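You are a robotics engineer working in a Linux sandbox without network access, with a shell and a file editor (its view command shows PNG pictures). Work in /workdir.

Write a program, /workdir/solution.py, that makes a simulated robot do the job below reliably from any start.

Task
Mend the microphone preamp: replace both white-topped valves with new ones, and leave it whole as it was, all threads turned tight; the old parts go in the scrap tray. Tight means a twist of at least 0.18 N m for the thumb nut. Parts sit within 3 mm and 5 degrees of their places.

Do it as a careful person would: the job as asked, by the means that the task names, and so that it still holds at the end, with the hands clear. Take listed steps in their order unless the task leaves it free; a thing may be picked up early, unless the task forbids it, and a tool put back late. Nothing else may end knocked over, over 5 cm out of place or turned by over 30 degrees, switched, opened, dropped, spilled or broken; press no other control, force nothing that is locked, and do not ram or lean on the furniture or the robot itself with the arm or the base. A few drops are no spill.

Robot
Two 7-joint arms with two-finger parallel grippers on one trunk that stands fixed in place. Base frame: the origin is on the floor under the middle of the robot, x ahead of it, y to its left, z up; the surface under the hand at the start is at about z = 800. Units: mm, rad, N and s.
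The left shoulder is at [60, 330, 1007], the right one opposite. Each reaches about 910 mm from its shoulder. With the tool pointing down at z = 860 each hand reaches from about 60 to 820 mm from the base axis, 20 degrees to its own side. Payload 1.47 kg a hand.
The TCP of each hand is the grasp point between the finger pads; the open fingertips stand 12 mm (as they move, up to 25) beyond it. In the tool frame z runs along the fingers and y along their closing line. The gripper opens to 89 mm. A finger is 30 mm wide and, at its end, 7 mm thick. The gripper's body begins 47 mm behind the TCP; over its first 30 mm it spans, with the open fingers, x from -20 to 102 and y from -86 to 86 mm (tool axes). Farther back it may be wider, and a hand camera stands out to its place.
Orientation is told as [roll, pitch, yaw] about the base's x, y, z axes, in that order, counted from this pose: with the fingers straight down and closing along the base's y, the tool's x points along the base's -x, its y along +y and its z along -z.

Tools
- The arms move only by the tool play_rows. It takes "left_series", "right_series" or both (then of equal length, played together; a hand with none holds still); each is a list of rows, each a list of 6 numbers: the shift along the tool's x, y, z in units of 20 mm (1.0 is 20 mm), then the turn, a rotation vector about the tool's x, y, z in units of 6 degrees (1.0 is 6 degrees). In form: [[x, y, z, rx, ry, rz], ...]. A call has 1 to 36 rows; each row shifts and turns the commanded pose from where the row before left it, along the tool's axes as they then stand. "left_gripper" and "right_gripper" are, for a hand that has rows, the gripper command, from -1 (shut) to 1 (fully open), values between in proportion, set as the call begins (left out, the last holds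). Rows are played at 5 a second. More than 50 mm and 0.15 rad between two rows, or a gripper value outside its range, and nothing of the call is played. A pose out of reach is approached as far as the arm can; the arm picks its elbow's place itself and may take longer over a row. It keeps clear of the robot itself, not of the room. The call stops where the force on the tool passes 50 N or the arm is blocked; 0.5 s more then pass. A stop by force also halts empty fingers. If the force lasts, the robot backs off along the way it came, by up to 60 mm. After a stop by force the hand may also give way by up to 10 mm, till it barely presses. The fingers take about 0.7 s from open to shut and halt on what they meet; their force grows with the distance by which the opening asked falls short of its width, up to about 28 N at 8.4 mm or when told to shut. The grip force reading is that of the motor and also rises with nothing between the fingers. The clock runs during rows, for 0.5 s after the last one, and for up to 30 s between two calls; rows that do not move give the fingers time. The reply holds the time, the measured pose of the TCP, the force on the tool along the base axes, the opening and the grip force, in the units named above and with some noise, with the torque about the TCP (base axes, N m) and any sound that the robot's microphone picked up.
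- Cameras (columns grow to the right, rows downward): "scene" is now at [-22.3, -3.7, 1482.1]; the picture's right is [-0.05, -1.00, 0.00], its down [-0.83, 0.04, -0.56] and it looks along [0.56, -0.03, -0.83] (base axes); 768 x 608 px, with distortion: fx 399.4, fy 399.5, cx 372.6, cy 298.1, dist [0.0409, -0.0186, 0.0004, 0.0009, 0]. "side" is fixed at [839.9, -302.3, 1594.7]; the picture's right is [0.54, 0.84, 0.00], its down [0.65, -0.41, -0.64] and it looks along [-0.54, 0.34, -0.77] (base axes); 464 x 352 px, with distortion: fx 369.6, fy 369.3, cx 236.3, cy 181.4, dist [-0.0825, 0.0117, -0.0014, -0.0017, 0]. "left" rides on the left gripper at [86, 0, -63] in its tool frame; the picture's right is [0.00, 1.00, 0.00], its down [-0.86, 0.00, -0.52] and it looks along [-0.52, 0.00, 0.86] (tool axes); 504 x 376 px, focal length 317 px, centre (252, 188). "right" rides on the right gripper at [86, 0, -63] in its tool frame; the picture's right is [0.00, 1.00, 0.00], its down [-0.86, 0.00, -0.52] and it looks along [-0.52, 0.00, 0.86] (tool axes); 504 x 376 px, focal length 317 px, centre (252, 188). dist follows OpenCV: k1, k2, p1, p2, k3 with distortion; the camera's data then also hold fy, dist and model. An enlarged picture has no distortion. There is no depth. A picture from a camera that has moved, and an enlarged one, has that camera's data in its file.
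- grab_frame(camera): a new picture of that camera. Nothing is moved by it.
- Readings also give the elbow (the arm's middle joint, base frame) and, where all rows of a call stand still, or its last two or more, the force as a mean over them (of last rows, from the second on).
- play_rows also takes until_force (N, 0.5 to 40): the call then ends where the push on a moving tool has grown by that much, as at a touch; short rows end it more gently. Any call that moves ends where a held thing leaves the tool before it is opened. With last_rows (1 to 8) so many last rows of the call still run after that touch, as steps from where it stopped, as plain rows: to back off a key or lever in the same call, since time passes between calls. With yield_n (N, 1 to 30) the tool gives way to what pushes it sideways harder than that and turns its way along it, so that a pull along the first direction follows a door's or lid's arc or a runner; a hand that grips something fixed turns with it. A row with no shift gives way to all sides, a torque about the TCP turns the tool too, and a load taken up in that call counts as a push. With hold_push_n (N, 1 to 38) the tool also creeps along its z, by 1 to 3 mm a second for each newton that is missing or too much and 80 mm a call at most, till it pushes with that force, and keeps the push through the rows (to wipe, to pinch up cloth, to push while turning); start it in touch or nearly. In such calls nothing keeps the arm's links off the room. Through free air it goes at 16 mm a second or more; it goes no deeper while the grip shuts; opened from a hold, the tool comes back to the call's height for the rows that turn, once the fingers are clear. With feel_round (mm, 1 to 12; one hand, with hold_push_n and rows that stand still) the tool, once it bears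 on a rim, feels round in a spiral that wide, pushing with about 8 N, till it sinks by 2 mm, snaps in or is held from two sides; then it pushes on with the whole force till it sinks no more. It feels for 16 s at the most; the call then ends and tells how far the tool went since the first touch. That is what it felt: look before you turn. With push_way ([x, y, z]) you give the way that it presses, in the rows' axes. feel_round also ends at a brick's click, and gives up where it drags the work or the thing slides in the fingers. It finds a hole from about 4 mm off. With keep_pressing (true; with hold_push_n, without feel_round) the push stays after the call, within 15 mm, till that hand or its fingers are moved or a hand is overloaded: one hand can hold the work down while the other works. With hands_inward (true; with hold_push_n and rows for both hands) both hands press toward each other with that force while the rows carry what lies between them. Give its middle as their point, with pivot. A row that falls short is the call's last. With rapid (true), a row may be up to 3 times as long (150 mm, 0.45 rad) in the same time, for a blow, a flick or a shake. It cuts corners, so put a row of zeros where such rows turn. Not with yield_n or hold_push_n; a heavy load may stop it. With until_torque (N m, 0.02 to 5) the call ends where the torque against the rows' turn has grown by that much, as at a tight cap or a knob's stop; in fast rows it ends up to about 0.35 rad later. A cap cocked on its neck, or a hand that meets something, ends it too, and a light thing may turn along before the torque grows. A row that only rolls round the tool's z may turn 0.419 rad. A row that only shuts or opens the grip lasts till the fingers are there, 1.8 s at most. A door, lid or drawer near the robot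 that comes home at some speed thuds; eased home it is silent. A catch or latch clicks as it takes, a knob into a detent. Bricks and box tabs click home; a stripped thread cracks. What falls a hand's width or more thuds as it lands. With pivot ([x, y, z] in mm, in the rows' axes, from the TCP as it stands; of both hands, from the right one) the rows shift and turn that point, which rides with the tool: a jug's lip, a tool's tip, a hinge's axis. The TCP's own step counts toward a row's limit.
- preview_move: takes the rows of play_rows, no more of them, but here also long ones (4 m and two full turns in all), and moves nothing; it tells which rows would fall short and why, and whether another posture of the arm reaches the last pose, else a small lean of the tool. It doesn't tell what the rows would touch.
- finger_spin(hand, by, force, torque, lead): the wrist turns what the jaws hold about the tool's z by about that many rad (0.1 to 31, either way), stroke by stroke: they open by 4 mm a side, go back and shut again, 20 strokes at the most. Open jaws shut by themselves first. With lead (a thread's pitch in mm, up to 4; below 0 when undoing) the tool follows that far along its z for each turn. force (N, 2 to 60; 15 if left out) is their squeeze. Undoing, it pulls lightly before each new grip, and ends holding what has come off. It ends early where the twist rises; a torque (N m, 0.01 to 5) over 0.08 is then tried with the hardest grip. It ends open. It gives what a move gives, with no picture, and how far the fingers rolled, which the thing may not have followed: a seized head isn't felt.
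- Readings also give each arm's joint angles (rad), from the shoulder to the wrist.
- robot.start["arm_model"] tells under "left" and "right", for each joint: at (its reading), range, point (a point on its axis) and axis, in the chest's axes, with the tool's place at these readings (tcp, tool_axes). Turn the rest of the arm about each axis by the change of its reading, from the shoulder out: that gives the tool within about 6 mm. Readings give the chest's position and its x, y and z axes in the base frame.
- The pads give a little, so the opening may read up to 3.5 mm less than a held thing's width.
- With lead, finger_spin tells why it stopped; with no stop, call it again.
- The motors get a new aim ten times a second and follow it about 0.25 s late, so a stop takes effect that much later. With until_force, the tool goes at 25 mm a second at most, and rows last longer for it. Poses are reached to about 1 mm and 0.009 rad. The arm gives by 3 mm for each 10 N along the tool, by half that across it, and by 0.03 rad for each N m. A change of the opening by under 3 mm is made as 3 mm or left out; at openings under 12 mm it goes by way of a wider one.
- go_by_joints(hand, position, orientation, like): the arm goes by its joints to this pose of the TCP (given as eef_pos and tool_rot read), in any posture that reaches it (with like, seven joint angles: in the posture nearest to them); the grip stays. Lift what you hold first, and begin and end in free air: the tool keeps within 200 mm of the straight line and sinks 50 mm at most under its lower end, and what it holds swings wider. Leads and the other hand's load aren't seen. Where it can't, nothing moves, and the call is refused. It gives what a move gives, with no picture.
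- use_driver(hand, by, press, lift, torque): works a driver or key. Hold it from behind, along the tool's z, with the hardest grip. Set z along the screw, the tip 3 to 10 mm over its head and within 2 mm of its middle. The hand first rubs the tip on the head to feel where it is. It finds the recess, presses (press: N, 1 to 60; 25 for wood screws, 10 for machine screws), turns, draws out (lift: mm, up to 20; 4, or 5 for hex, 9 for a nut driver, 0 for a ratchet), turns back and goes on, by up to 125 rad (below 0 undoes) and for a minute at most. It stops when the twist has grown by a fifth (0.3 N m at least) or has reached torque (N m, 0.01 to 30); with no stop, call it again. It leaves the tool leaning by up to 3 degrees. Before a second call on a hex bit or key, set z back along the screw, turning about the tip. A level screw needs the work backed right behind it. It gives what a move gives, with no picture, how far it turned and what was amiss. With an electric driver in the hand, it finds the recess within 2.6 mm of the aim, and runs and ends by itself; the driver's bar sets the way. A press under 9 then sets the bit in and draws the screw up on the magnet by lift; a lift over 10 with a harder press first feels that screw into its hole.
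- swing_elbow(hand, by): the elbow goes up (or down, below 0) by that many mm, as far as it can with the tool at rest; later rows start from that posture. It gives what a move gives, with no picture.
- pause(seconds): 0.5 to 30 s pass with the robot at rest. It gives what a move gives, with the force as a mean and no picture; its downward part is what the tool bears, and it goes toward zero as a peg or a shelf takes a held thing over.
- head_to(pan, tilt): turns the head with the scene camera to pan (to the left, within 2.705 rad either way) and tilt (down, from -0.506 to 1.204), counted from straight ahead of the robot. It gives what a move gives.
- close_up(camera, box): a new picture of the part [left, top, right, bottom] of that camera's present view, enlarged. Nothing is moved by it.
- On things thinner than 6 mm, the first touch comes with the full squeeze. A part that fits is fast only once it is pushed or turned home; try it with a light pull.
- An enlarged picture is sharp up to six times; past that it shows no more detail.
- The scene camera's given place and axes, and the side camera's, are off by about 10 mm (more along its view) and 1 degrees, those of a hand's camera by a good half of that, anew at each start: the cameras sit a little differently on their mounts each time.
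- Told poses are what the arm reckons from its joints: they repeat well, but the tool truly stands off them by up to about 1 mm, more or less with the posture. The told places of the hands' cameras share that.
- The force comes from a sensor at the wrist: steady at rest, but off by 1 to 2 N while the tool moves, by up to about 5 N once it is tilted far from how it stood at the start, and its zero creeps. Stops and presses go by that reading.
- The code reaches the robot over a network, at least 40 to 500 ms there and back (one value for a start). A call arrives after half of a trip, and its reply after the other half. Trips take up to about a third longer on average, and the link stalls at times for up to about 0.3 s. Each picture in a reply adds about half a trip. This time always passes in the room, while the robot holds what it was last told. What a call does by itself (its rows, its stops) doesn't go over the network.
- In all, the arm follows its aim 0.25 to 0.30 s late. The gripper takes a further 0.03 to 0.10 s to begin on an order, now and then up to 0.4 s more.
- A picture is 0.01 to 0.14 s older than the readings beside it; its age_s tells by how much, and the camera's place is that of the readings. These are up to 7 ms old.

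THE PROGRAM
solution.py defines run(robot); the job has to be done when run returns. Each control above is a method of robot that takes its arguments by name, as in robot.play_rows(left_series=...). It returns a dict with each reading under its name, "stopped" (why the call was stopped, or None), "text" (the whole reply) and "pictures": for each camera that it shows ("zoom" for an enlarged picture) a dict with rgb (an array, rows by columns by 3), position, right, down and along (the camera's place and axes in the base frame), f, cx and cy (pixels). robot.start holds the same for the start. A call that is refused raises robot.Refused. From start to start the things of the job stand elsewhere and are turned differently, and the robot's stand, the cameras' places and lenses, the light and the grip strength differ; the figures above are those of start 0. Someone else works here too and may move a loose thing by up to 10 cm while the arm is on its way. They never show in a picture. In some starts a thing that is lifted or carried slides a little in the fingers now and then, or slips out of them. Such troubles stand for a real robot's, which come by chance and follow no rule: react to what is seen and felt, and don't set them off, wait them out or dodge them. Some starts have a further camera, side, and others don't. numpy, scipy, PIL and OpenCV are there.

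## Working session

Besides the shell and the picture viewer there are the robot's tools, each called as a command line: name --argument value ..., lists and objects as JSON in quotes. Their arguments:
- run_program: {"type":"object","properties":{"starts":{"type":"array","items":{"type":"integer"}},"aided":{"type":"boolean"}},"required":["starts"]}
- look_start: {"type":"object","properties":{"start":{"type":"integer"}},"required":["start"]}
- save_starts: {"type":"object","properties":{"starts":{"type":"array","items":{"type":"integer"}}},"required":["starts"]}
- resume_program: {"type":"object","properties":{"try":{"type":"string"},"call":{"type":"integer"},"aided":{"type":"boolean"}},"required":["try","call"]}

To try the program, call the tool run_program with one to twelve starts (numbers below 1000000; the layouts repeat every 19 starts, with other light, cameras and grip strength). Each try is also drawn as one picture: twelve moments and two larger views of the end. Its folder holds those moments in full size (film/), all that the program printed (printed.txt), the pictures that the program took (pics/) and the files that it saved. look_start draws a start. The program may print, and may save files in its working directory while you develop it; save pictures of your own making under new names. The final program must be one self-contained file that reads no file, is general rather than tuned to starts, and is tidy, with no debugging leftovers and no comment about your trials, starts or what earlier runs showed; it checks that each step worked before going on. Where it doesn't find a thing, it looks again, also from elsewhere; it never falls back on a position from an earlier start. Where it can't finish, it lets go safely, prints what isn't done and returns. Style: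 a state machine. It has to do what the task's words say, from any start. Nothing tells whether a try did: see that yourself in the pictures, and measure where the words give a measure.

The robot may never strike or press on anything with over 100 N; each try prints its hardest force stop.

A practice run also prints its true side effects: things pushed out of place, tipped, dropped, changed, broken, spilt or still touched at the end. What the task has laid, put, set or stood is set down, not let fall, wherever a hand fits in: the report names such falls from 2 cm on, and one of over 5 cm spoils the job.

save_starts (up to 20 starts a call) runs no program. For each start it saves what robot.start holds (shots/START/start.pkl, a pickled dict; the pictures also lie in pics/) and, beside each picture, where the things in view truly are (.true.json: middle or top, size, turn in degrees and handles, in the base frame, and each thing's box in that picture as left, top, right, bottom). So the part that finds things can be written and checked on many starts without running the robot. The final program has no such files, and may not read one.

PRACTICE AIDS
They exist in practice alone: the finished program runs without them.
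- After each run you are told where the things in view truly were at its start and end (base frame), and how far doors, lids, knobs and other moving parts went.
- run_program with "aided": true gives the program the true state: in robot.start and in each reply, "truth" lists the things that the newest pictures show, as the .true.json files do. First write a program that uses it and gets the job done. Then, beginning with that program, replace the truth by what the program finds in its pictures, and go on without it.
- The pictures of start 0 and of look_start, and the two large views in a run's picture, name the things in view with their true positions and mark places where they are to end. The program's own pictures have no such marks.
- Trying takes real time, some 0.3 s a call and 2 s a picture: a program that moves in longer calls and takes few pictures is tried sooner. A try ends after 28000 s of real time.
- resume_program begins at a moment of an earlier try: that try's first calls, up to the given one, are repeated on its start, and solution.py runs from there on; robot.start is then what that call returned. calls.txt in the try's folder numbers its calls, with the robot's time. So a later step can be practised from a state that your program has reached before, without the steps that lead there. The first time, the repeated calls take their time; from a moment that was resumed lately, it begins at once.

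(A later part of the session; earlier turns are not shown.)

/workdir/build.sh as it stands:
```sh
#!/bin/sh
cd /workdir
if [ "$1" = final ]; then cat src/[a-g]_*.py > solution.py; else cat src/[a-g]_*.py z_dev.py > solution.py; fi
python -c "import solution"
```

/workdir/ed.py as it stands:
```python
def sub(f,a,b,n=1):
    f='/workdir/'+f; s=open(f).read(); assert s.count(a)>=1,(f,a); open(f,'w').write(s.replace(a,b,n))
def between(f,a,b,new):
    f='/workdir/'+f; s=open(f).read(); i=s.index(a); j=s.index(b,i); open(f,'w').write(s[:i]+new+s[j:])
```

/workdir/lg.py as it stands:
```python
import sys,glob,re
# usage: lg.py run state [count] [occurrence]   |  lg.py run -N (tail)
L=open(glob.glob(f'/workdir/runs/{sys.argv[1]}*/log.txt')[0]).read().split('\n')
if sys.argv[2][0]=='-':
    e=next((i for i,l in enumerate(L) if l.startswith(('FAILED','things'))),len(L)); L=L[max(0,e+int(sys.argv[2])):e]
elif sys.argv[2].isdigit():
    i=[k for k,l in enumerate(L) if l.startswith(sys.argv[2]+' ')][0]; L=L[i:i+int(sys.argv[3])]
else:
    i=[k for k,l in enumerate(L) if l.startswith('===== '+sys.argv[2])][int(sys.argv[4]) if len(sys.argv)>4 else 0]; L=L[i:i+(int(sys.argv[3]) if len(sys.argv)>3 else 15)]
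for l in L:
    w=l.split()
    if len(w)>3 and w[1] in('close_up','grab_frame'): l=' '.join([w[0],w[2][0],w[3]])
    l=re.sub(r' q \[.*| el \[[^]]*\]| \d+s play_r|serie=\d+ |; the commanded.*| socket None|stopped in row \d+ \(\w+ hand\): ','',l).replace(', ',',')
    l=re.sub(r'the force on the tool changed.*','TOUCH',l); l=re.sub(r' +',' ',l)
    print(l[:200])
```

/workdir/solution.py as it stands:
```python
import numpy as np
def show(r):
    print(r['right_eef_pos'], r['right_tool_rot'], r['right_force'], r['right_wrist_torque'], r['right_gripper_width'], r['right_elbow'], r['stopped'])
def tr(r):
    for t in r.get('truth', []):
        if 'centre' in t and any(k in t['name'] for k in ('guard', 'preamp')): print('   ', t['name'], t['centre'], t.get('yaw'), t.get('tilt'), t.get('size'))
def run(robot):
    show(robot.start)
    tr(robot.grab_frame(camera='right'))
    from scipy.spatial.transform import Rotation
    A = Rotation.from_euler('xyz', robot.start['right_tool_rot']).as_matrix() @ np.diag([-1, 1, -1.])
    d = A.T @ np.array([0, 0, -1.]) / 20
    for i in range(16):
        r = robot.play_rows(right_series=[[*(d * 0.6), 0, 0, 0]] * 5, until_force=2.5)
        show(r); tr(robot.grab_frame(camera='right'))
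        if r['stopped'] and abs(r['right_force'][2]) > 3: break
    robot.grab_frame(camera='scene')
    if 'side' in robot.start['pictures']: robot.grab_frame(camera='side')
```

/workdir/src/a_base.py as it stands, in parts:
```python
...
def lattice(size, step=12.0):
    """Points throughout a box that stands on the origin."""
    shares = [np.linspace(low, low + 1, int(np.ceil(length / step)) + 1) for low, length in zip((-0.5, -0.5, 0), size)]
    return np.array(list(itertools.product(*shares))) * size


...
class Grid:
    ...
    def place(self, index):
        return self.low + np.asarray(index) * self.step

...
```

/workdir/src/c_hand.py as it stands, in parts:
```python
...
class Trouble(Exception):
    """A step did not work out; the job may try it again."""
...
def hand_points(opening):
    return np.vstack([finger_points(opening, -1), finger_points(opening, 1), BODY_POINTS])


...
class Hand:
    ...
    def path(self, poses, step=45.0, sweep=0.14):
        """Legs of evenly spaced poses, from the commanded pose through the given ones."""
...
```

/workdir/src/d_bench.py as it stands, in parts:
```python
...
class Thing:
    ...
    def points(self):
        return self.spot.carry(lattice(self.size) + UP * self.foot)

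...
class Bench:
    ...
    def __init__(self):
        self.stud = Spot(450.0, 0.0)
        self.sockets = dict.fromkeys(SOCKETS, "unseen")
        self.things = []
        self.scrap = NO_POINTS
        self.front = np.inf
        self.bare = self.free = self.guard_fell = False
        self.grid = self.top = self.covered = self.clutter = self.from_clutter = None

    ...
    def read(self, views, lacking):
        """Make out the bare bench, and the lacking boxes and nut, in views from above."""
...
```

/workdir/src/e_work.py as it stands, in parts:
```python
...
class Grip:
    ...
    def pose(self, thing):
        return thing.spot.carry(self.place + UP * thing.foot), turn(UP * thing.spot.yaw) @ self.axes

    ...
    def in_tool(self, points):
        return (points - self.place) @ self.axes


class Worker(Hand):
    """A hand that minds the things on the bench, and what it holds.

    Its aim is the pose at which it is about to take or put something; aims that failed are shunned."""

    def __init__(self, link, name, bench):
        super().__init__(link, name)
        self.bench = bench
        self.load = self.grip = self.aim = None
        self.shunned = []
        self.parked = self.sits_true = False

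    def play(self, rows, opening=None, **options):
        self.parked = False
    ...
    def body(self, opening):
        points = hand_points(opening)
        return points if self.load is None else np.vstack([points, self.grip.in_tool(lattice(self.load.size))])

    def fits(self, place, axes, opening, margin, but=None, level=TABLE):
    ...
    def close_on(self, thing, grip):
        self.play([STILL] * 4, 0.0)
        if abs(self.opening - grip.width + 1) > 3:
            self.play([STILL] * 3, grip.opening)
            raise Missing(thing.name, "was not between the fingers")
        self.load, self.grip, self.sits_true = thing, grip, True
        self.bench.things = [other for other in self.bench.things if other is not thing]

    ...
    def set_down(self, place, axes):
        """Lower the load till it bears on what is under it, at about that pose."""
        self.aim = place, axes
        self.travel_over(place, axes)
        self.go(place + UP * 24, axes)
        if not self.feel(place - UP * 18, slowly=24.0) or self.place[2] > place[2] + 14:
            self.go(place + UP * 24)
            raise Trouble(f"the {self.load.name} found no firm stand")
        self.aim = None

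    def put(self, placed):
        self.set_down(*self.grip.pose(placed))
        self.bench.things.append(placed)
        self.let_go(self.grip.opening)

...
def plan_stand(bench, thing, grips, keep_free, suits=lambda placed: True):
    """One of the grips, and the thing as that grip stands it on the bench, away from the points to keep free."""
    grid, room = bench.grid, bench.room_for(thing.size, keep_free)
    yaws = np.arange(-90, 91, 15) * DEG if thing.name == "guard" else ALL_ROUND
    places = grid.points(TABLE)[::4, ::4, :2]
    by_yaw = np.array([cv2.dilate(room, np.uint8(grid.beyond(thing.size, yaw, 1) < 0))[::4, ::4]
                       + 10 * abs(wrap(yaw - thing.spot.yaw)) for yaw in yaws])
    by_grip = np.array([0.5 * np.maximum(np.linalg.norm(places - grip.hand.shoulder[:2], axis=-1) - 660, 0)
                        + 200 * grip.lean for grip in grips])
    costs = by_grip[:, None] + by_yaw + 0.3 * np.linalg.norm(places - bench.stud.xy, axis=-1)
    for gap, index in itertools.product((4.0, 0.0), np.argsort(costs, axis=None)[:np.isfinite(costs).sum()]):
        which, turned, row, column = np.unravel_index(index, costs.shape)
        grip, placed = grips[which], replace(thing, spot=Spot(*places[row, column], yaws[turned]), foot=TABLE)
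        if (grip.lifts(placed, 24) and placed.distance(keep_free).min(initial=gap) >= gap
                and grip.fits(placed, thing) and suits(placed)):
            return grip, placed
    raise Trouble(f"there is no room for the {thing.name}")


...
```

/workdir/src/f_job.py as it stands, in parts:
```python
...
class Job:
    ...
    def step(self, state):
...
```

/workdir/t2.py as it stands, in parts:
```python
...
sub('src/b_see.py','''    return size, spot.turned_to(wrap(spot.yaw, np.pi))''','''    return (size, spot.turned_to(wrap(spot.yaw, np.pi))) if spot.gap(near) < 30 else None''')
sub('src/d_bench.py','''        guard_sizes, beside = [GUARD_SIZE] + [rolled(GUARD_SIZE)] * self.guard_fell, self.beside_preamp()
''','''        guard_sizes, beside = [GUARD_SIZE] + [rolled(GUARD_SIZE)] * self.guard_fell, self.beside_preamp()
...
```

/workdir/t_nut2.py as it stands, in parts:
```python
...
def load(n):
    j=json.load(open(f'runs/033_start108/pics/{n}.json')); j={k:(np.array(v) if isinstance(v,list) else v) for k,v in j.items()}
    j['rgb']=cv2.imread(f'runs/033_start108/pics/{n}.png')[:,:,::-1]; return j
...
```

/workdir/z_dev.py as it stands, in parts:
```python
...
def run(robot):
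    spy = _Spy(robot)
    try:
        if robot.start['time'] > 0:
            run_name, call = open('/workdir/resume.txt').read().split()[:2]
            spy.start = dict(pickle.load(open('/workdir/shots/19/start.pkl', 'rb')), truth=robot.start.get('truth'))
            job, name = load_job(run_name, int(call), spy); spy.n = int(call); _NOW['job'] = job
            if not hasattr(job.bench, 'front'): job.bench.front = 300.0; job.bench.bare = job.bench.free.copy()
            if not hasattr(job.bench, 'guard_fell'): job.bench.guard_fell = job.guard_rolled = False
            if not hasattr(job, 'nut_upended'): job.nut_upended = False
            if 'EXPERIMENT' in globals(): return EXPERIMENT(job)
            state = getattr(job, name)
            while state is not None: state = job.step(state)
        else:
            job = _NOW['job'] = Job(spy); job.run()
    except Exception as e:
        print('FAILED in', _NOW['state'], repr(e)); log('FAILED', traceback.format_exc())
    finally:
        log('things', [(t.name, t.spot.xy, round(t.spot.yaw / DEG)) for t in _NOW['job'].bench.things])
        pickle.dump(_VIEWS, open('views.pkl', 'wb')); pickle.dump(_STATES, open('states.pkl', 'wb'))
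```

```bash
cd /workdir; cat > e1.py <<'EOF'
from ed import *
f = 'src/e_work.py'
import re
src = {n: open(f'src/{n}').read() for n in ('d_bench.py', 'e_work.py')}
f = 'src/d_bench.py' if 'class Worker' in src['d_bench.py'] else 'src/e_work.py'
sub(f, '''    Its aim is the pose at which it is about to take or put something; aims that failed are shunned."""
''', '''    Its aim is the pose at which it is about to take or put something; aims that failed are shunned.
    Its sag is how far its load is taken to have slid down in the fingers."""
''')
sub(f, '''        self.shunned = []
''', '''        self.shunned = []
        self.sag = 0.0
''')
sub(f, '''        points = hand_points(opening)
        return points if self.load is None else np.vstack([points, self.grip.in_tool(lattice(self.load.size))])
''', '''        """Points on the hand and on its load, which may slide down a little on the way."""
        if self.load is None:
            return hand_points(opening)
        below = UP * (self.sag + 8)
        return np.vstack([hand_points(opening), self.grip.in_tool(lattice(self.load.size + below) - below)])
''')
sub(f, '''        self.load, self.grip, self.sits_true = thing, grip, True
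''', '''        self.load, self.grip, self.sits_true, self.sag = thing, grip, True, 0.0
''')
sub(f, '''        """Lower the load till it bears on what is under it, at about that pose."""
        self.aim = place, axes
''', '''        """Lower the load till it bears on what is under it, at about that pose.

        A touch at another height means that it has slid or that something is there; a try elsewhere tells which."""
        self.aim, place = (place, axes), place + UP * self.sag
''')
sub(f, '''            self.go(place + UP * 24)
            raise Trouble(f"the {self.load.name} found no firm stand")
''', '''            self.sag = max(self.sag + self.place[2] - place[2], 0.0)
            self.go(self.aim[0] + UP * (self.sag + 24))
            raise Trouble(f"the {self.load.name} found no firm stand")
''')
sub(f, '''        self.set_down(*self.grip.pose(placed))
        self.bench.things.append(placed)
''', '''        self.bench.doubtful = np.vstack([self.bench.doubtful, placed.points()])
        self.set_down(*self.grip.pose(placed))
        self.bench.doubtful = NO_POINTS
        self.bench.things.append(placed)
''')
sub('src/d_bench.py', "        self.scrap = NO_POINTS\n", "        self.scrap = self.doubtful = NO_POINTS\n")
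sub('src/e_work.py', '''    """One of the grips, and the thing as that grip stands it on the bench, away from the points to keep free."""
''', '''    """One of the grips, and the thing as that grip stands it on the bench.

    If there is room, that is away from the points to keep free, and from where a thing has just failed to stand."""
    keep_free = np.vstack([keep_free, bench.doubtful])
''')
sub('z_dev.py', "            if not hasattr(job, 'nut_upended')", "            if not hasattr(job.bench, 'doubtful'): job.bench.doubtful = NO_POINTS; job.left.sag = job.right.sag = 0.0\n            if not hasattr(job, 'nut_upended')")
EOF
python e1.py; awk 'length>120' src/*.py; ./build.sh; cat plan.py | head -70
```

```text
from dev import *
import time,sys,copy
class R: start=pickle.load(open('/workdir/shots/19/start.pkl','rb'))
def job_for(b):
    j=Job(R()); j.room_made=False; j.bench=b; b.guard_fell=False
    for h in j.hands: h.bench=b
    return j
def describe(g): return f"{g.hand.name[0]}{[k for k,x in enumerate(SIDE_GRIPS+TIGHT_GRIPS) if x.place is g.place][0]}{'F' if g.frees_top else ''}o{g.opening}"
HOOK=None
def dry(b,out):
    b.sort_out_clutter(); j=job_for(b); P=lambda t:f"({t.spot.x:.0f},{t.spot.y:.0f},{t.spot.yaw/DEG:.0f})"
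    out.append(f"stud({b.stud.x:.0f},{b.stud.y:.0f})")
    nut=b.one('nut'); guard=b.one('guard'); g=choose_nut_grip(j.hands,nut); b.things.remove(nut)
    keep=np.vstack([j.workroom(),j.plan_guard_stand(guard,j.home_grips())[1].points()])
    nut.spot=nut.spot.turned_to(bearing(g.pose(nut)[1][:,0])); g,nut=plan_stand(b,nut,[nut_grip(g.hand,0,l) for l in NUT_LEANS[:2]],keep); out.append('L'*int(g.axes[2,2]>-.99)); b.things.append(nut); out.append('nut'+g.hand.name[0]+P(nut))
    g=j.choose_guard_grip(guard); b.things.remove(guard); guard=j.plan_guard_stand(guard,[g])[1]; b.things.append(guard); out.append('guard'+g.hand.name[0]+P(guard))
    b.sockets=dict(zip(SOCKETS,('sound','old','sound','old')))
    for along in (-27,69):
        h=next(h for h in j.hands_at(along) if plan_lay_down(h) is not None); p,a=plan_lay_down(h); b.sockets[along]='empty'
        c=p+a[:,2]*54-heading(bearing(a[:,2]))*26; b.scrap=np.vstack([b.scrap,Thing('v',LYING_VALVE,Spot(*c[:2],bearing(a[:,2])),TRAY_FLOOR).points()])
        out.append(f"pull{h.name[0]}{np.arccos(-a[2,2])/DEG:.0f}")
    HOOK and HOOK()
    for along in (-27,69):
        for _ in range(3):
            if j.plan_pick(b.all('valve'),j.hands,j.room_made) is None:
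                j.room_made=True; sl=plan_slide(b,j.hands,lambda: any(lying_grip(j.hands,v,SIDE_GRIPS[:200]) for v in b.all('valve')))
                out.append(f'SLIDE{sl and (sl[0].hand.name,sl[0].place[0],np.rint(sl[1]))}')
                if sl: b.one('holder').spot=b.one('holder').shifted(sl[1]).spot
            v,g=j.plan_pick(b.all('valve'),j.hands,j.room_made); b.things.remove(v); out.append('pick'+P(v)+describe(g)); g.hand.grip=g
            if g.frees_top and g.hand in j.givers(): break
            giv=j.givers()
            try: v=plan_stand(b,v,[g],j.workroom(),lambda placed: lying_grip(giv,placed,HANDING_GRIPS[:60]))[1]
            except Trouble: out.append('WIDE'); v=plan_stand(b,v,[g],j.workroom(),lambda placed: lying_grip(giv,placed,HANDING_GRIPS))[1]
            b.things.append(v)
        g.hand.load=v; gp,tp=plan_meeting(g.hand,*valve_offer(g.hand,j.other(g.hand))); g.hand.load=None; out.append(f"ho{np.rint(gp[0]).astype(int).tolist()}".replace(' ','')); b.sockets[along]='sound'
    g=j.choose_guard_grip(guard); out.append('back'+g.hand.name[0]+str(j.takes_home(g))[0]); b.things.remove(guard); b.things.append(j.guard_at_home())
    out.append('nut'+choose_nut_grip(j.hands,nut).hand.name[0])
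if __name__=='__main__':
    B=pickle.load(open('benches.pkl','rb'))
    for k in sorted(B):
        if len(sys.argv)>1 and str(k) not in sys.argv[1:]: continue
        t=time.time(); out=[]
        try: dry(B[k],out)
        except (Trouble,StopIteration,TypeError) as e: out.append('!!! '+repr(e))
        print(k,' '.join(out),f'{time.time()-t:.0f}s',flush=True)
```

```bash
cd /workdir; sed -i 's/b.guard_fell=False$/b.guard_fell=False; b.doubtful=NO_POINTS/' plan.py; python plan.py | cut -c1-60,200-400 | grep -c -v '!!!'; echo "053_start147 107" > resume.txt; cat >> solution.py <<'EOF'
def EXPERIMENT(job):
    job.right.grip = replace(job.right.grip, place=job.right.grip.place - UP * 18)
    state = job.stow_guard
    while state != job.inspect: state = job.step(state)
EOF
```

```text
0Traceback (most recent call last):
  File "/workdir/plan.py", line 39, in <module>
    B=pickle.load(open('benches.pkl','rb'))
                  ~~~~^^^^^^^^^^^^^^^^^^^^
FileNotFoundError: [Errno 2] No such file or directory: 'benches.pkl'
```

resume_program --try "053_start147" --call 107 --aided true

```text
start 147: the program ran to its end; ended at 435 s after 14 calls; force stops 0; side effects: none; picture: runs/056_start147/film.png
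truly, at the start (base frame, mm): microphone preamp middle [453.0, -2.0, 869.0], turned 180.0 degrees; valve guard middle [453.0, 22.0, 889.0], turned 180.0 degrees; silver-topped valve middle [620.0, 105.0, 811.0], turned 83.0 degrees; silver-topped valve middle [480.0, 22.0, 884.0], turned 180.0 degrees; silver-topped valve middle [484.0, 99.0, 811.0], turned 131.0 degrees; silver-topped valve middle [384.0, 23.0, 884.0], turned 180.0 degrees; thumb nut middle [453.0, 22.0, 934.0], turned 180.0 degrees; white-topped valve middle [522.0, 22.0, 884.0], turned 180.0 degrees; white-topped valve middle [426.0, 22.0, 884.0], turned 180.0 degrees; scrap tray top [394.0, 137.0, 803.0], turned 180.0 degrees; soldering iron middle [402.0, -252.0, 841.0], turned -90.0 degrees; scrap tray middle [394.0, 137.0, 815.0], turned 180.0 degrees; circuit board middle [560.0, -170.0, 850.0], turned 180.0 degrees; valve holder middle [539.0, 136.0, 808.0], turned 180.0 degrees; soldering iron cord middle [347.0, -220.0, 809.0]; soldering iron rest middle [400.0, -250.0, 825.0], turned -90.0 degrees
truly, at the end (base frame, mm): microphone preamp middle [453.0, -2.0, 869.0], turned 180.0 degrees; valve guard middle [672.0, -21.0, 837.0], turned -180.0 degrees; silver-topped valve middle [620.0, 105.0, 811.0], turned 83.0 degrees; silver-topped valve middle [480.0, 22.0, 884.0], turned 180.0 degrees; silver-topped valve middle [484.0, 99.0, 811.0], turned 131.0 degrees; silver-topped valve middle [384.0, 23.0, 884.0], turned 180.0 degrees; thumb nut middle [697.0, 125.0, 807.0], turned 171.0 degrees; white-topped valve middle [522.0, 22.0, 884.0], turned 180.0 degrees; white-topped valve middle [426.0, 23.0, 884.0], turned 180.0 degrees; scrap tray top [394.0, 137.0, 803.0], turned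 180.0 degrees; lead tester test button middle [760.0, -140.0, 856.0], slid to -0.0 (shut 0.0, open 3.0); lead tester middle [760.0, -145.0, 826.0], turned 180.0 degrees; circuit board middle [560.0, -170.0, 850.0], turned 180.0 degrees; circuit board holder middle [560.0, -170.0, 823.0], turned 180.0 degrees; valve holder middle [539.0, 136.0, 808.0], turned 180.0 degrees; solder wire reel middle [590.0, -268.0, 831.0], turned -90.0 degrees
truly, parts that move: lead tester test button slides from 0 (shut) to 3 (open) mm: -0 at the start, -0 to -0 on the way, -0 at the end; tip temperature knob turns from 0 (shut) to 270 (open) degrees: 0 at the start, 0 to 0 on the way, 0 at the end; soldering station power switch turns from 0 (shut) to 48 (open) degrees: -0 at the start, -0 to -0 on the way, -0 at the end
stow_guard: the guard found no firm stand
```

```bash
cd /workdir; python lg.py 056 stow_guard 20; ls; cat mkb.py; find / -name "benches*.pkl" 2>/dev/null | head
```

```text
===== stow_guard call 107 uuuu
108 r [568.5,5.1,1011.6] w 50.8 F [-0.2,0.3,-1.6] 
109 r [685.6,-14.1,999.9] w 50.8 F [0.3,0.0,-1.8] 
110 r [685.4,-14.3,879.7] w 50.8 F [0.3,0.0,-1.8] 
111 r [685.4,-14.2,879.8] w 50.8 F [0.2,0.1,-1.8] 
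112 r force=2.5 [685.6,-14.0,874.3] w 50.8 F [-0.3,0.1,-1.6] TOUCH
113 r force=2.5 [686.1,-13.8,874.2] w 50.8 F [-0.4,-0.2,-0.4] TOUCH
114 r [684.2,-14.1,898.3] w 50.8 F [0.0,0.0,-1.6] 
TROUBLE the guard found no firm stand
===== recover call 114 uuuu
===== stow_guard call 114 uuuu
115 r [669.0,-21.4,937.9] w 50.8 F [0.0,0.1,-1.4] 
116 r [669.3,-21.1,897.4] w 50.8 F [0.1,0.0,-1.8] 
117 r [669.3,-21.0,897.9] w 50.8 F [0.1,0.0,-1.6] 
118 r force=2.5 [669.6,-21.2,874.1] w 50.8 F [-0.4,0.3,0.1] TOUCH
119 r force=2.5 [669.9,-21.2,874.0] w 50.8 F [0.4,-0.1,0.3] TOUCH
120 r gripp=0.48 [669.9,-21.1,873.7] w 66.4 F [0.2,0.0,0.1] 
121 r [661.6,-21.1,912.7] w 66.4 F [0.1,-0.1,-0.1] 
things [('tray',array([394.7,138.4]),0),('holder',array([539.1,136.6]),-1),('valve',array([620.6,106.9]),83),('valve',array([484.6,101.1]),131),('nut',array([696. ,123.8]),120),('guard',array([672. ,-

b134.pkl
build.sh
dev.py
e1.py
ed.py
ex_chassis.py
ex_drop.py
ex_elbow.py
ex_flip.py
ex_inject.py
ex_nut.py
ex_shelf.py
ex_survey.py
held.py
lg.py
lib0.py
lib1.py
lib2.py
log.txt
maps.py
matches.pkl
mkb.py
mont.py
old
ortho.py
picks.py
pics
plan.py
presses.py
rest.py
resume.txt
runs
shots
solution.py
src
st.py
start0
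stress.py
summ.py
t.py
t10.py
t2.py
t3.py
t4.py
t5.py
t6.py
t7.py
t8.py
t9.py
t_114.py
t_match.py
t_nut.py
t_nut2.py
t_nut3.py
t_rank.py
t_sag.py
t_seat.py
t_tiles.py
t_tilt.py
v
vm_chk.py
vm_data.py
vm_fit.py
vm_fit2.py
vm_fit3.py
vm_xy.pkl
vm_xy0.pkl
z_dev.py
from dev import *
def blinds(v):
    A=np.stack([-(v['down']*0.8557+v['along']*0.5175),v['right'],-0.5175*v['down']+0.8557*v['along']],1); p=v['position']-A@CAMERA
    return [(finger_points(89,sd)[:-9,None]+corners(np.full(3,8.))-4*UP).reshape(-1,3)@A.T+p for sd in(-1,1)]
class R: start=pickle.load(open('/workdir/shots/19/start.pkl','rb'))
def make(stud,S,near):
    j=Job(R()); b=j.bench; b.stud=stud; b.things=[j.guard_at_home(), b.on_preamp("nut", NUT_SIZE, foot=GUARD_TOP)]
    spots=b.read(S,['holder','tray'],False)
    for c in near:
        k=int(np.argmin([np.linalg.norm(s.xy-c[:2]) for s in spots])); b.things.append(Thing('valve',LYING_VALVE,spots[k]))
    b.sort_out_clutter(); return j
if __name__=='__main__':
  B={}
  for n,d in surveys():
    n=int(n.split('start')[1]); m,xy=d['cal']['left']; T=list(d['truth'].values())
    W={k:View(p,m,blinds(p)) for k,p in d['views']}; S=[W[k] for k in W if k[0]=='s']
    stud=find_guard_turn(W['left6'],Spot(*xy))[0]
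    B[n%19]=make(stud,S,[np.array(t['centre']) for t in T if 'topped valve' in t['name'] and t.get('tilt',0)>45]).bench
  for r in sorted(glob.glob('runs/018*'))+['runs/022_start53']:
    n=int(r.split('start')[1]); vs=views(r[5:]); S=[d for d in vs if d['state']=='survey'][:7]
    T={tuple(t['centre']) for d in S for t in d['truth'] if 'topped valve' in t['name'] and t.get('tilt',0)>45}
    B[n%19]=make(Spot(*S[0]['stud']),[V(d) for d in S if d['target'] is None][:5],[np.array(t) for t in T]).bench
  for k in sorted(B): print(k,[t.name[0] for t in B[k].things],end='; ')
  pickle.dump(B,open('benches.pkl','wb'))
```

```bash
cd /workdir; ./build.sh; cat dev.py | head -40; ls -la runs/*/states.pkl | awk '{print $5, $9}' | tail -60 | tr '\n' ' '; du -sh runs; df -h /workdir | tail -1
```

```text
import pickle,glob,os
for f in sorted(glob.glob("/workdir/src/[a-g]_*.py")): exec(compile(open(f).read(),f,"exec"))
np.set_printoptions(precision=2,suppress=True,linewidth=170)
def sheet(ims,cols,name='v/m.png',scale=1.0,labels=None):
    out=[]
    for k,i in enumerate(ims):
        i=np.asarray(i)
        if i.ndim==2: i=np.dstack([i*255.0]*3)
        i=np.clip(i,0,255).astype(np.uint8)
        if scale!=1: i=cv2.resize(i,None,fx=scale,fy=scale,interpolation=cv2.INTER_AREA)
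        i=np.ascontiguousarray(i)
        if labels: cv2.putText(i,str(labels[k]),(3,14),0,0.45,(255,255,0),1)
        out.append(i)
    H=max(i.shape[0] for i in out);W=max(i.shape[1] for i in out)
    rows=-(-len(out)//cols); S=np.zeros((rows*H,cols*W,3),np.uint8)
    for k,i in enumerate(out): S[k//cols*H:k//cols*H+i.shape[0],k%cols*W:k%cols*W+i.shape[1]]=i
    cv2.imwrite('/workdir/'+name,S[:,:,::-1])
def surveys():
    for f in sorted(glob.glob('/workdir/runs/*/survey.pkl')):
        if '/010_' in f: continue
        yield f.split('/')[-2],pickle.load(open(f,'rb'))
def views(run):
    return pickle.load(open(glob.glob(f'/workdir/runs/{run}*/views.pkl')[0],'rb'))
def V(d): return View(d['picture'],d['mount'],d['blinds'])
def show(items,cols=4,scale=0.6):
    ims=[];lab=[]
    for run,ks in items:
        vs=views(run)
        for k in ks:
            ims.append(cv2.resize(vs[k]['picture']['rgb'],(504,376))); lab.append(f"{run[-7:]} #{k} {vs[k]['state']}")
    sheet(ims,cols,labels=lab,scale=scale)
def rebuild(run):
    vs=views(run); S=[d for d in vs if d['state']=='survey']
    class R: start=pickle.load(open('/workdir/shots/19/start.pkl','rb'))
    j=Job(R()); b=j.bench; b.stud=Spot(*S[0]['stud']); c=b.read([V(d) for d in S if d['target'] is None][:5])
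    for d in S:
        if d['target'] is not None:
            sp=min(c,key=lambda s:np.linalg.norm(s.xy-d['target'][:2])); sp,q=find_valve(V(d),sp,8,20*DEG)
            if q>0.45 and len(b.all('valve'))<2: b.things.append(Thing('valve',LYING_VALVE,sp))
    b.sort_out_clutter(); return j
12098293 runs/024_start64/states.pkl 10646798 runs/024_start65/states.pkl 7939051 runs/024_start66/states.pkl 10650108 runs/024_start67/states.pkl 10581653 runs/024_start68/states.pkl 23288166 runs/024_start69/states.pkl 8297225 runs/024_start70/states.pkl 11063544 runs/024_start72/states.pkl 17933455 runs/024_start78/states.pkl 5 runs/025_start69/states.pkl 5 runs/026_start78/states.pkl 11200848 runs/027_start69/states.pkl 10261806 runs/028_start80/states.pkl 11528124 runs/028_start81/states.pkl 7886886 runs/028_start83/states.pkl 9846003 runs/028_start88/states.pkl 11282754 runs/028_start90/states.pkl 27270699 runs/028_start91/states.pkl 8415763 runs/028_start92/states.pkl 10188003 runs/028_start93/states.pkl 10545079 runs/028_start94/states.pkl 10665684 runs/028_start95/states.pkl 9267456 runs/028_start96/states.pkl 12982015 runs/028_start97/states.pkl 813368 runs/029_start97/states.pkl 2130778 runs/030_start91/states.pkl 8679126 runs/031_start88/states.pkl 9775412 runs/032_start88/states.pkl 8618570 runs/034_start108/states.pkl 5 runs/035_start108/states.pkl 5 runs/036_start108/states.pkl 5 runs/037_start108/states.pkl 3322703 runs/038_start108/states.pkl 13814708 runs/039_start112/states.pkl 12124332 runs/039_start113/states.pkl 13708544 runs/039_start114/states.pkl 11807603 runs/039_start115/states.pkl 11803368 runs/039_start116/states.pkl 14944217 runs/039_start117/states.pkl 11349559 runs/039_start118/states.pkl 11059658 runs/039_start119/states.pkl 12527366 runs/039_start120/states.pkl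 9644613 runs/039_start121/states.pkl 5 runs/040_start91/states.pkl 10494108 runs/044_start122/states.pkl 8282239 runs/044_start123/states.pkl 9716155 runs/044_start124/states.pkl 13433491 runs/044_start125/states.pkl 9182679 runs/044_start126/states.pkl 10013161 runs/044_start127/states.pkl 10155681 runs/046_start132/states.pkl 16191319 runs/046_start133/states.pkl 9516456 runs/046_start134/states.pkl 3455210 runs/047_start123/states.pkl 6151813 runs/048_start123/states.pkl 3605572 runs/049_start123/states.pkl 1448267 runs/050_start123/states.pkl 2527847 runs/051_start123/states.pkl 13900137 runs/053_start147/states.pkl 1122362 runs/056_start147/states.pkl 2.9G	runs
/dev/vda        252G  4.5G   77G   6% /
```

```bash
cd /workdir; cat > mkb.py <<'EOF'
from dev import *
import zlib, io
class R: start=pickle.load(open('/workdir/shots/19/start.pkl','rb'))
class U(pickle.Unpickler):
    def persistent_load(self,i): return R() if i=='robot' else globals()[i]
def load(f, name='fetch_nut', occ=0):
    S=pickle.load(open(f,'rb')); ks=[k for k in sorted(S) if S[k][0]==name or S[k][0]=='decide']
    for k in sorted(S):
        j=U(io.BytesIO(zlib.decompress(S[k][1]))).load()
        if len(j.bench.all('valve'))==2 and j.bench.all('tray') and not j.opened: return j
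def benches():
    B={}
    for f in sorted(glob.glob('runs/*/states.pkl'),reverse=True):
        n=int(f.split('start')[1].split('/')[0])
        if n%19 in B or os.path.getsize(f)<7e6: continue
        try: j=load(f)
        except Exception as e: print(f,e); continue
        if j:
            b=j.bench; b.doubtful=NO_POINTS
            if not hasattr(b,'front'): b.front=300.; b.bare=b.free.copy()
            B[n%19]=b
    return B
if __name__=='__main__':
    B=benches(); print(sorted(B)); pickle.dump(B,open('benches.pkl','wb'))
EOF
python mkb.py; ls -la benches.pkl; python plan.py | cut -c1-230
```

```text
[0, 1, 2, 3, 4, 5, 6, 7, 8, 9, 10, 11, 12, 13, 14, 15, 16, 17, 18]
-rw-r--r-- 1 agent agent 53566040 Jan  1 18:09 benches.pkl
0 stud(388,-44)  nutl(552,-104,-30) guardl(584,56,30) pulll38 pulll45 pick(486,115,19)l0Fo34 ho[520,43,936] pick(658,5,-14)l26o34 pick(472,72,120)l10Fo34 ho[470,82,918] backlT nutl 6s
1 stud(516,-94) L nutl(736,22,-30) guardr(856,-122,0) pulll45 pulll38 pick(670,-5,-92)r804o34 pick(680,-50,-90)r0Fo34 ho[600,-21,916] SLIDE('left', np.float64(15.0), array([24.,  0.,  0.])) pick(567,-20,-18)l11Fo34 ho[600,37,938] 
2 stud(537,-4)  nutl(368,-40,-60) guardl(728,64,-15) pulll38 pulll45 pick(332,44,-172)l1o34 pick(728,136,90)l100Fo29 ho[450,81,920] pick(393,48,137)r482o32 pick(376,24,-180)l33Fo34 ho[500,86,939] backlT nutl 16s
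3 stud(488,-42)  nutl(656,-14,0) guardl(680,58,0) pulll45 pulll30 pick(283,-87,51)l32Fo34 ho[488,48,939] pick(332,-31,84)l11Fo34 ho[588,10,938] backlT nutl 4s
4 stud(411,-33)  nutl(624,-13,-60) guardr(752,-69,0) pulll38 pulll45 pick(556,-56,-147)l4Fo34 ho[520,94,936] pick(597,47,-132)l16Fo29 ho[520,94,936] backrT nutl 2s
5 stud(375,62)  nutl(536,-14,-60) guardl(664,66,15) pulll38 pulll45 pick(434,215,-37)l78Fo32 ho[520,151,894] pick(544,151,-111)l0Fo34 ho[520,149,896] backlT nutl 2s
6 stud(415,-143)  nutl(488,-43,-60) guardr(624,-43,0) pulll45 pulll38 pick(460,30,40)l0Fo34 ho[420,-55,936] pick(685,-157,-107)r275Fo32 ho[520,-113,919] backlT nutl 3s
7 stud(516,-93) L nutl(728,-17,-30) guardr(800,-113,15) pulll45 pulll38 pick(690,62,29)l0Fo34 ho[500,-5,936] pick(667,-91,-100)r57Fo32 ho[600,-20,916] backrT nutl 3s
8 stud(447,-38)  nutl(640,14,-90) guardr(680,-58,0) pulll45 pulll38 pick(560,118,-23)l78Fo32 ho[447,52,934] pick(649,90,-50)l16Fo29 ho[447,50,936] backrT nutl 2s
9 stud(515,-44)  nutl(552,56,0) guardr(752,-72,15) pulll45 pulll30 pick(743,11,-130)l201Fo34 ho[500,48,941] pick(681,31,164)l7Fo34 ho[500,41,938] backrT nutl 2s
10 stud(496,-92)  nutl(352,-160,-180) guardr(672,-48,-45) pulll45 pulll30 pick(305,-80,73)l0Fo34 ho[496,-4,936] pick(458,76,156)r785Fo29 ho[596,-102,923] backrT nutl 5s
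11 stud(531,14) L nutl(752,50,-30) guardr(768,-22,15) pulll45 pulll45 pick(702,93,-99)l0Fo34 ho[500,101,936] pick(700,173,117)l0Fo34 ho[500,101,936] backrT nutl 3s
12 stud(415,8)  nutl(576,-52,0) guardr(720,-20,0) pulll38 pulll45 pick(592,27,-92)l0Fo34 ho[520,135,936] pick(590,95,33)l276Fo32 ho[520,138,939] backrT nutl 5s
13 stud(515,-45)  nutl(672,-1,-30) guardr(752,-73,0) pulll45 pulll30 pick(620,132,141)l785Fo29 ho[450,46,923] pick(698,93,107)l0Fo34 ho[500,43,936] backrT nutl 4s
14 stud(454,24)  nutl(696,124,-30) guardr(688,-12,0) pulll45 pulll38 pick(621,107,83)l0Fo34 ho[454,111,936] SLIDE('left', np.float64(0.0), array([17., 17.,  0.])) pick(485,101,131)r62o32 pick(616,60,90)l10Fo34 ho[554,150,918] back
15 stud(410,-36)  nutl(632,-16,-60) guardl(712,16,-75) pulll38 pulll45 pick(571,-70,37)l219Fo32 ho[520,89,920] pick(580,77,-93)l1027o34 pick(568,8,120)l0Fo34 ho[520,92,936] backlT nutl 21s
16 stud(565,-94)  nutl(592,6,0) guardr(768,-90,60) pulll45 pullr45 pick(726,88,-21)l0Fo34 ho[500,-7,936] pick(633,49,147)l40o34 pick(616,62,-180)l84Fo32 ho[500,-7,936] backrT nutl 4s
17 stud(402,13)  nutl(576,-71,-60) guardr(752,-15,0) pulll38 pulll45 pick(616,145,127)l259Fo29 ho[520,151,958] pick(563,26,73)l28Fo29 ho[520,138,918] backlT nutl 4s
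18 stud(526,-101) L nutl(376,-129,-30) guardr(768,-121,0) pulll45 pullr45 pick(555,58,2)l57Fo32 ho[500,-13,936] pick(658,-4,69)l1174o32 pick(680,7,90)l3Fo34 ho[500,-15,938] backrT nutl 8s
```

```bash
cd /workdir; ./build.sh; cp -r src old/src_057; tail -3 solution.py | cut -c1-80
```

```text
    finally:
        log('things', [(t.name, t.spot.xy, round(t.spot.yaw / DEG)) for t in _NO
        pickle.dump(_VIEWS, open('views.pkl', 'wb')); pickle.dump(_STATES, open(
```

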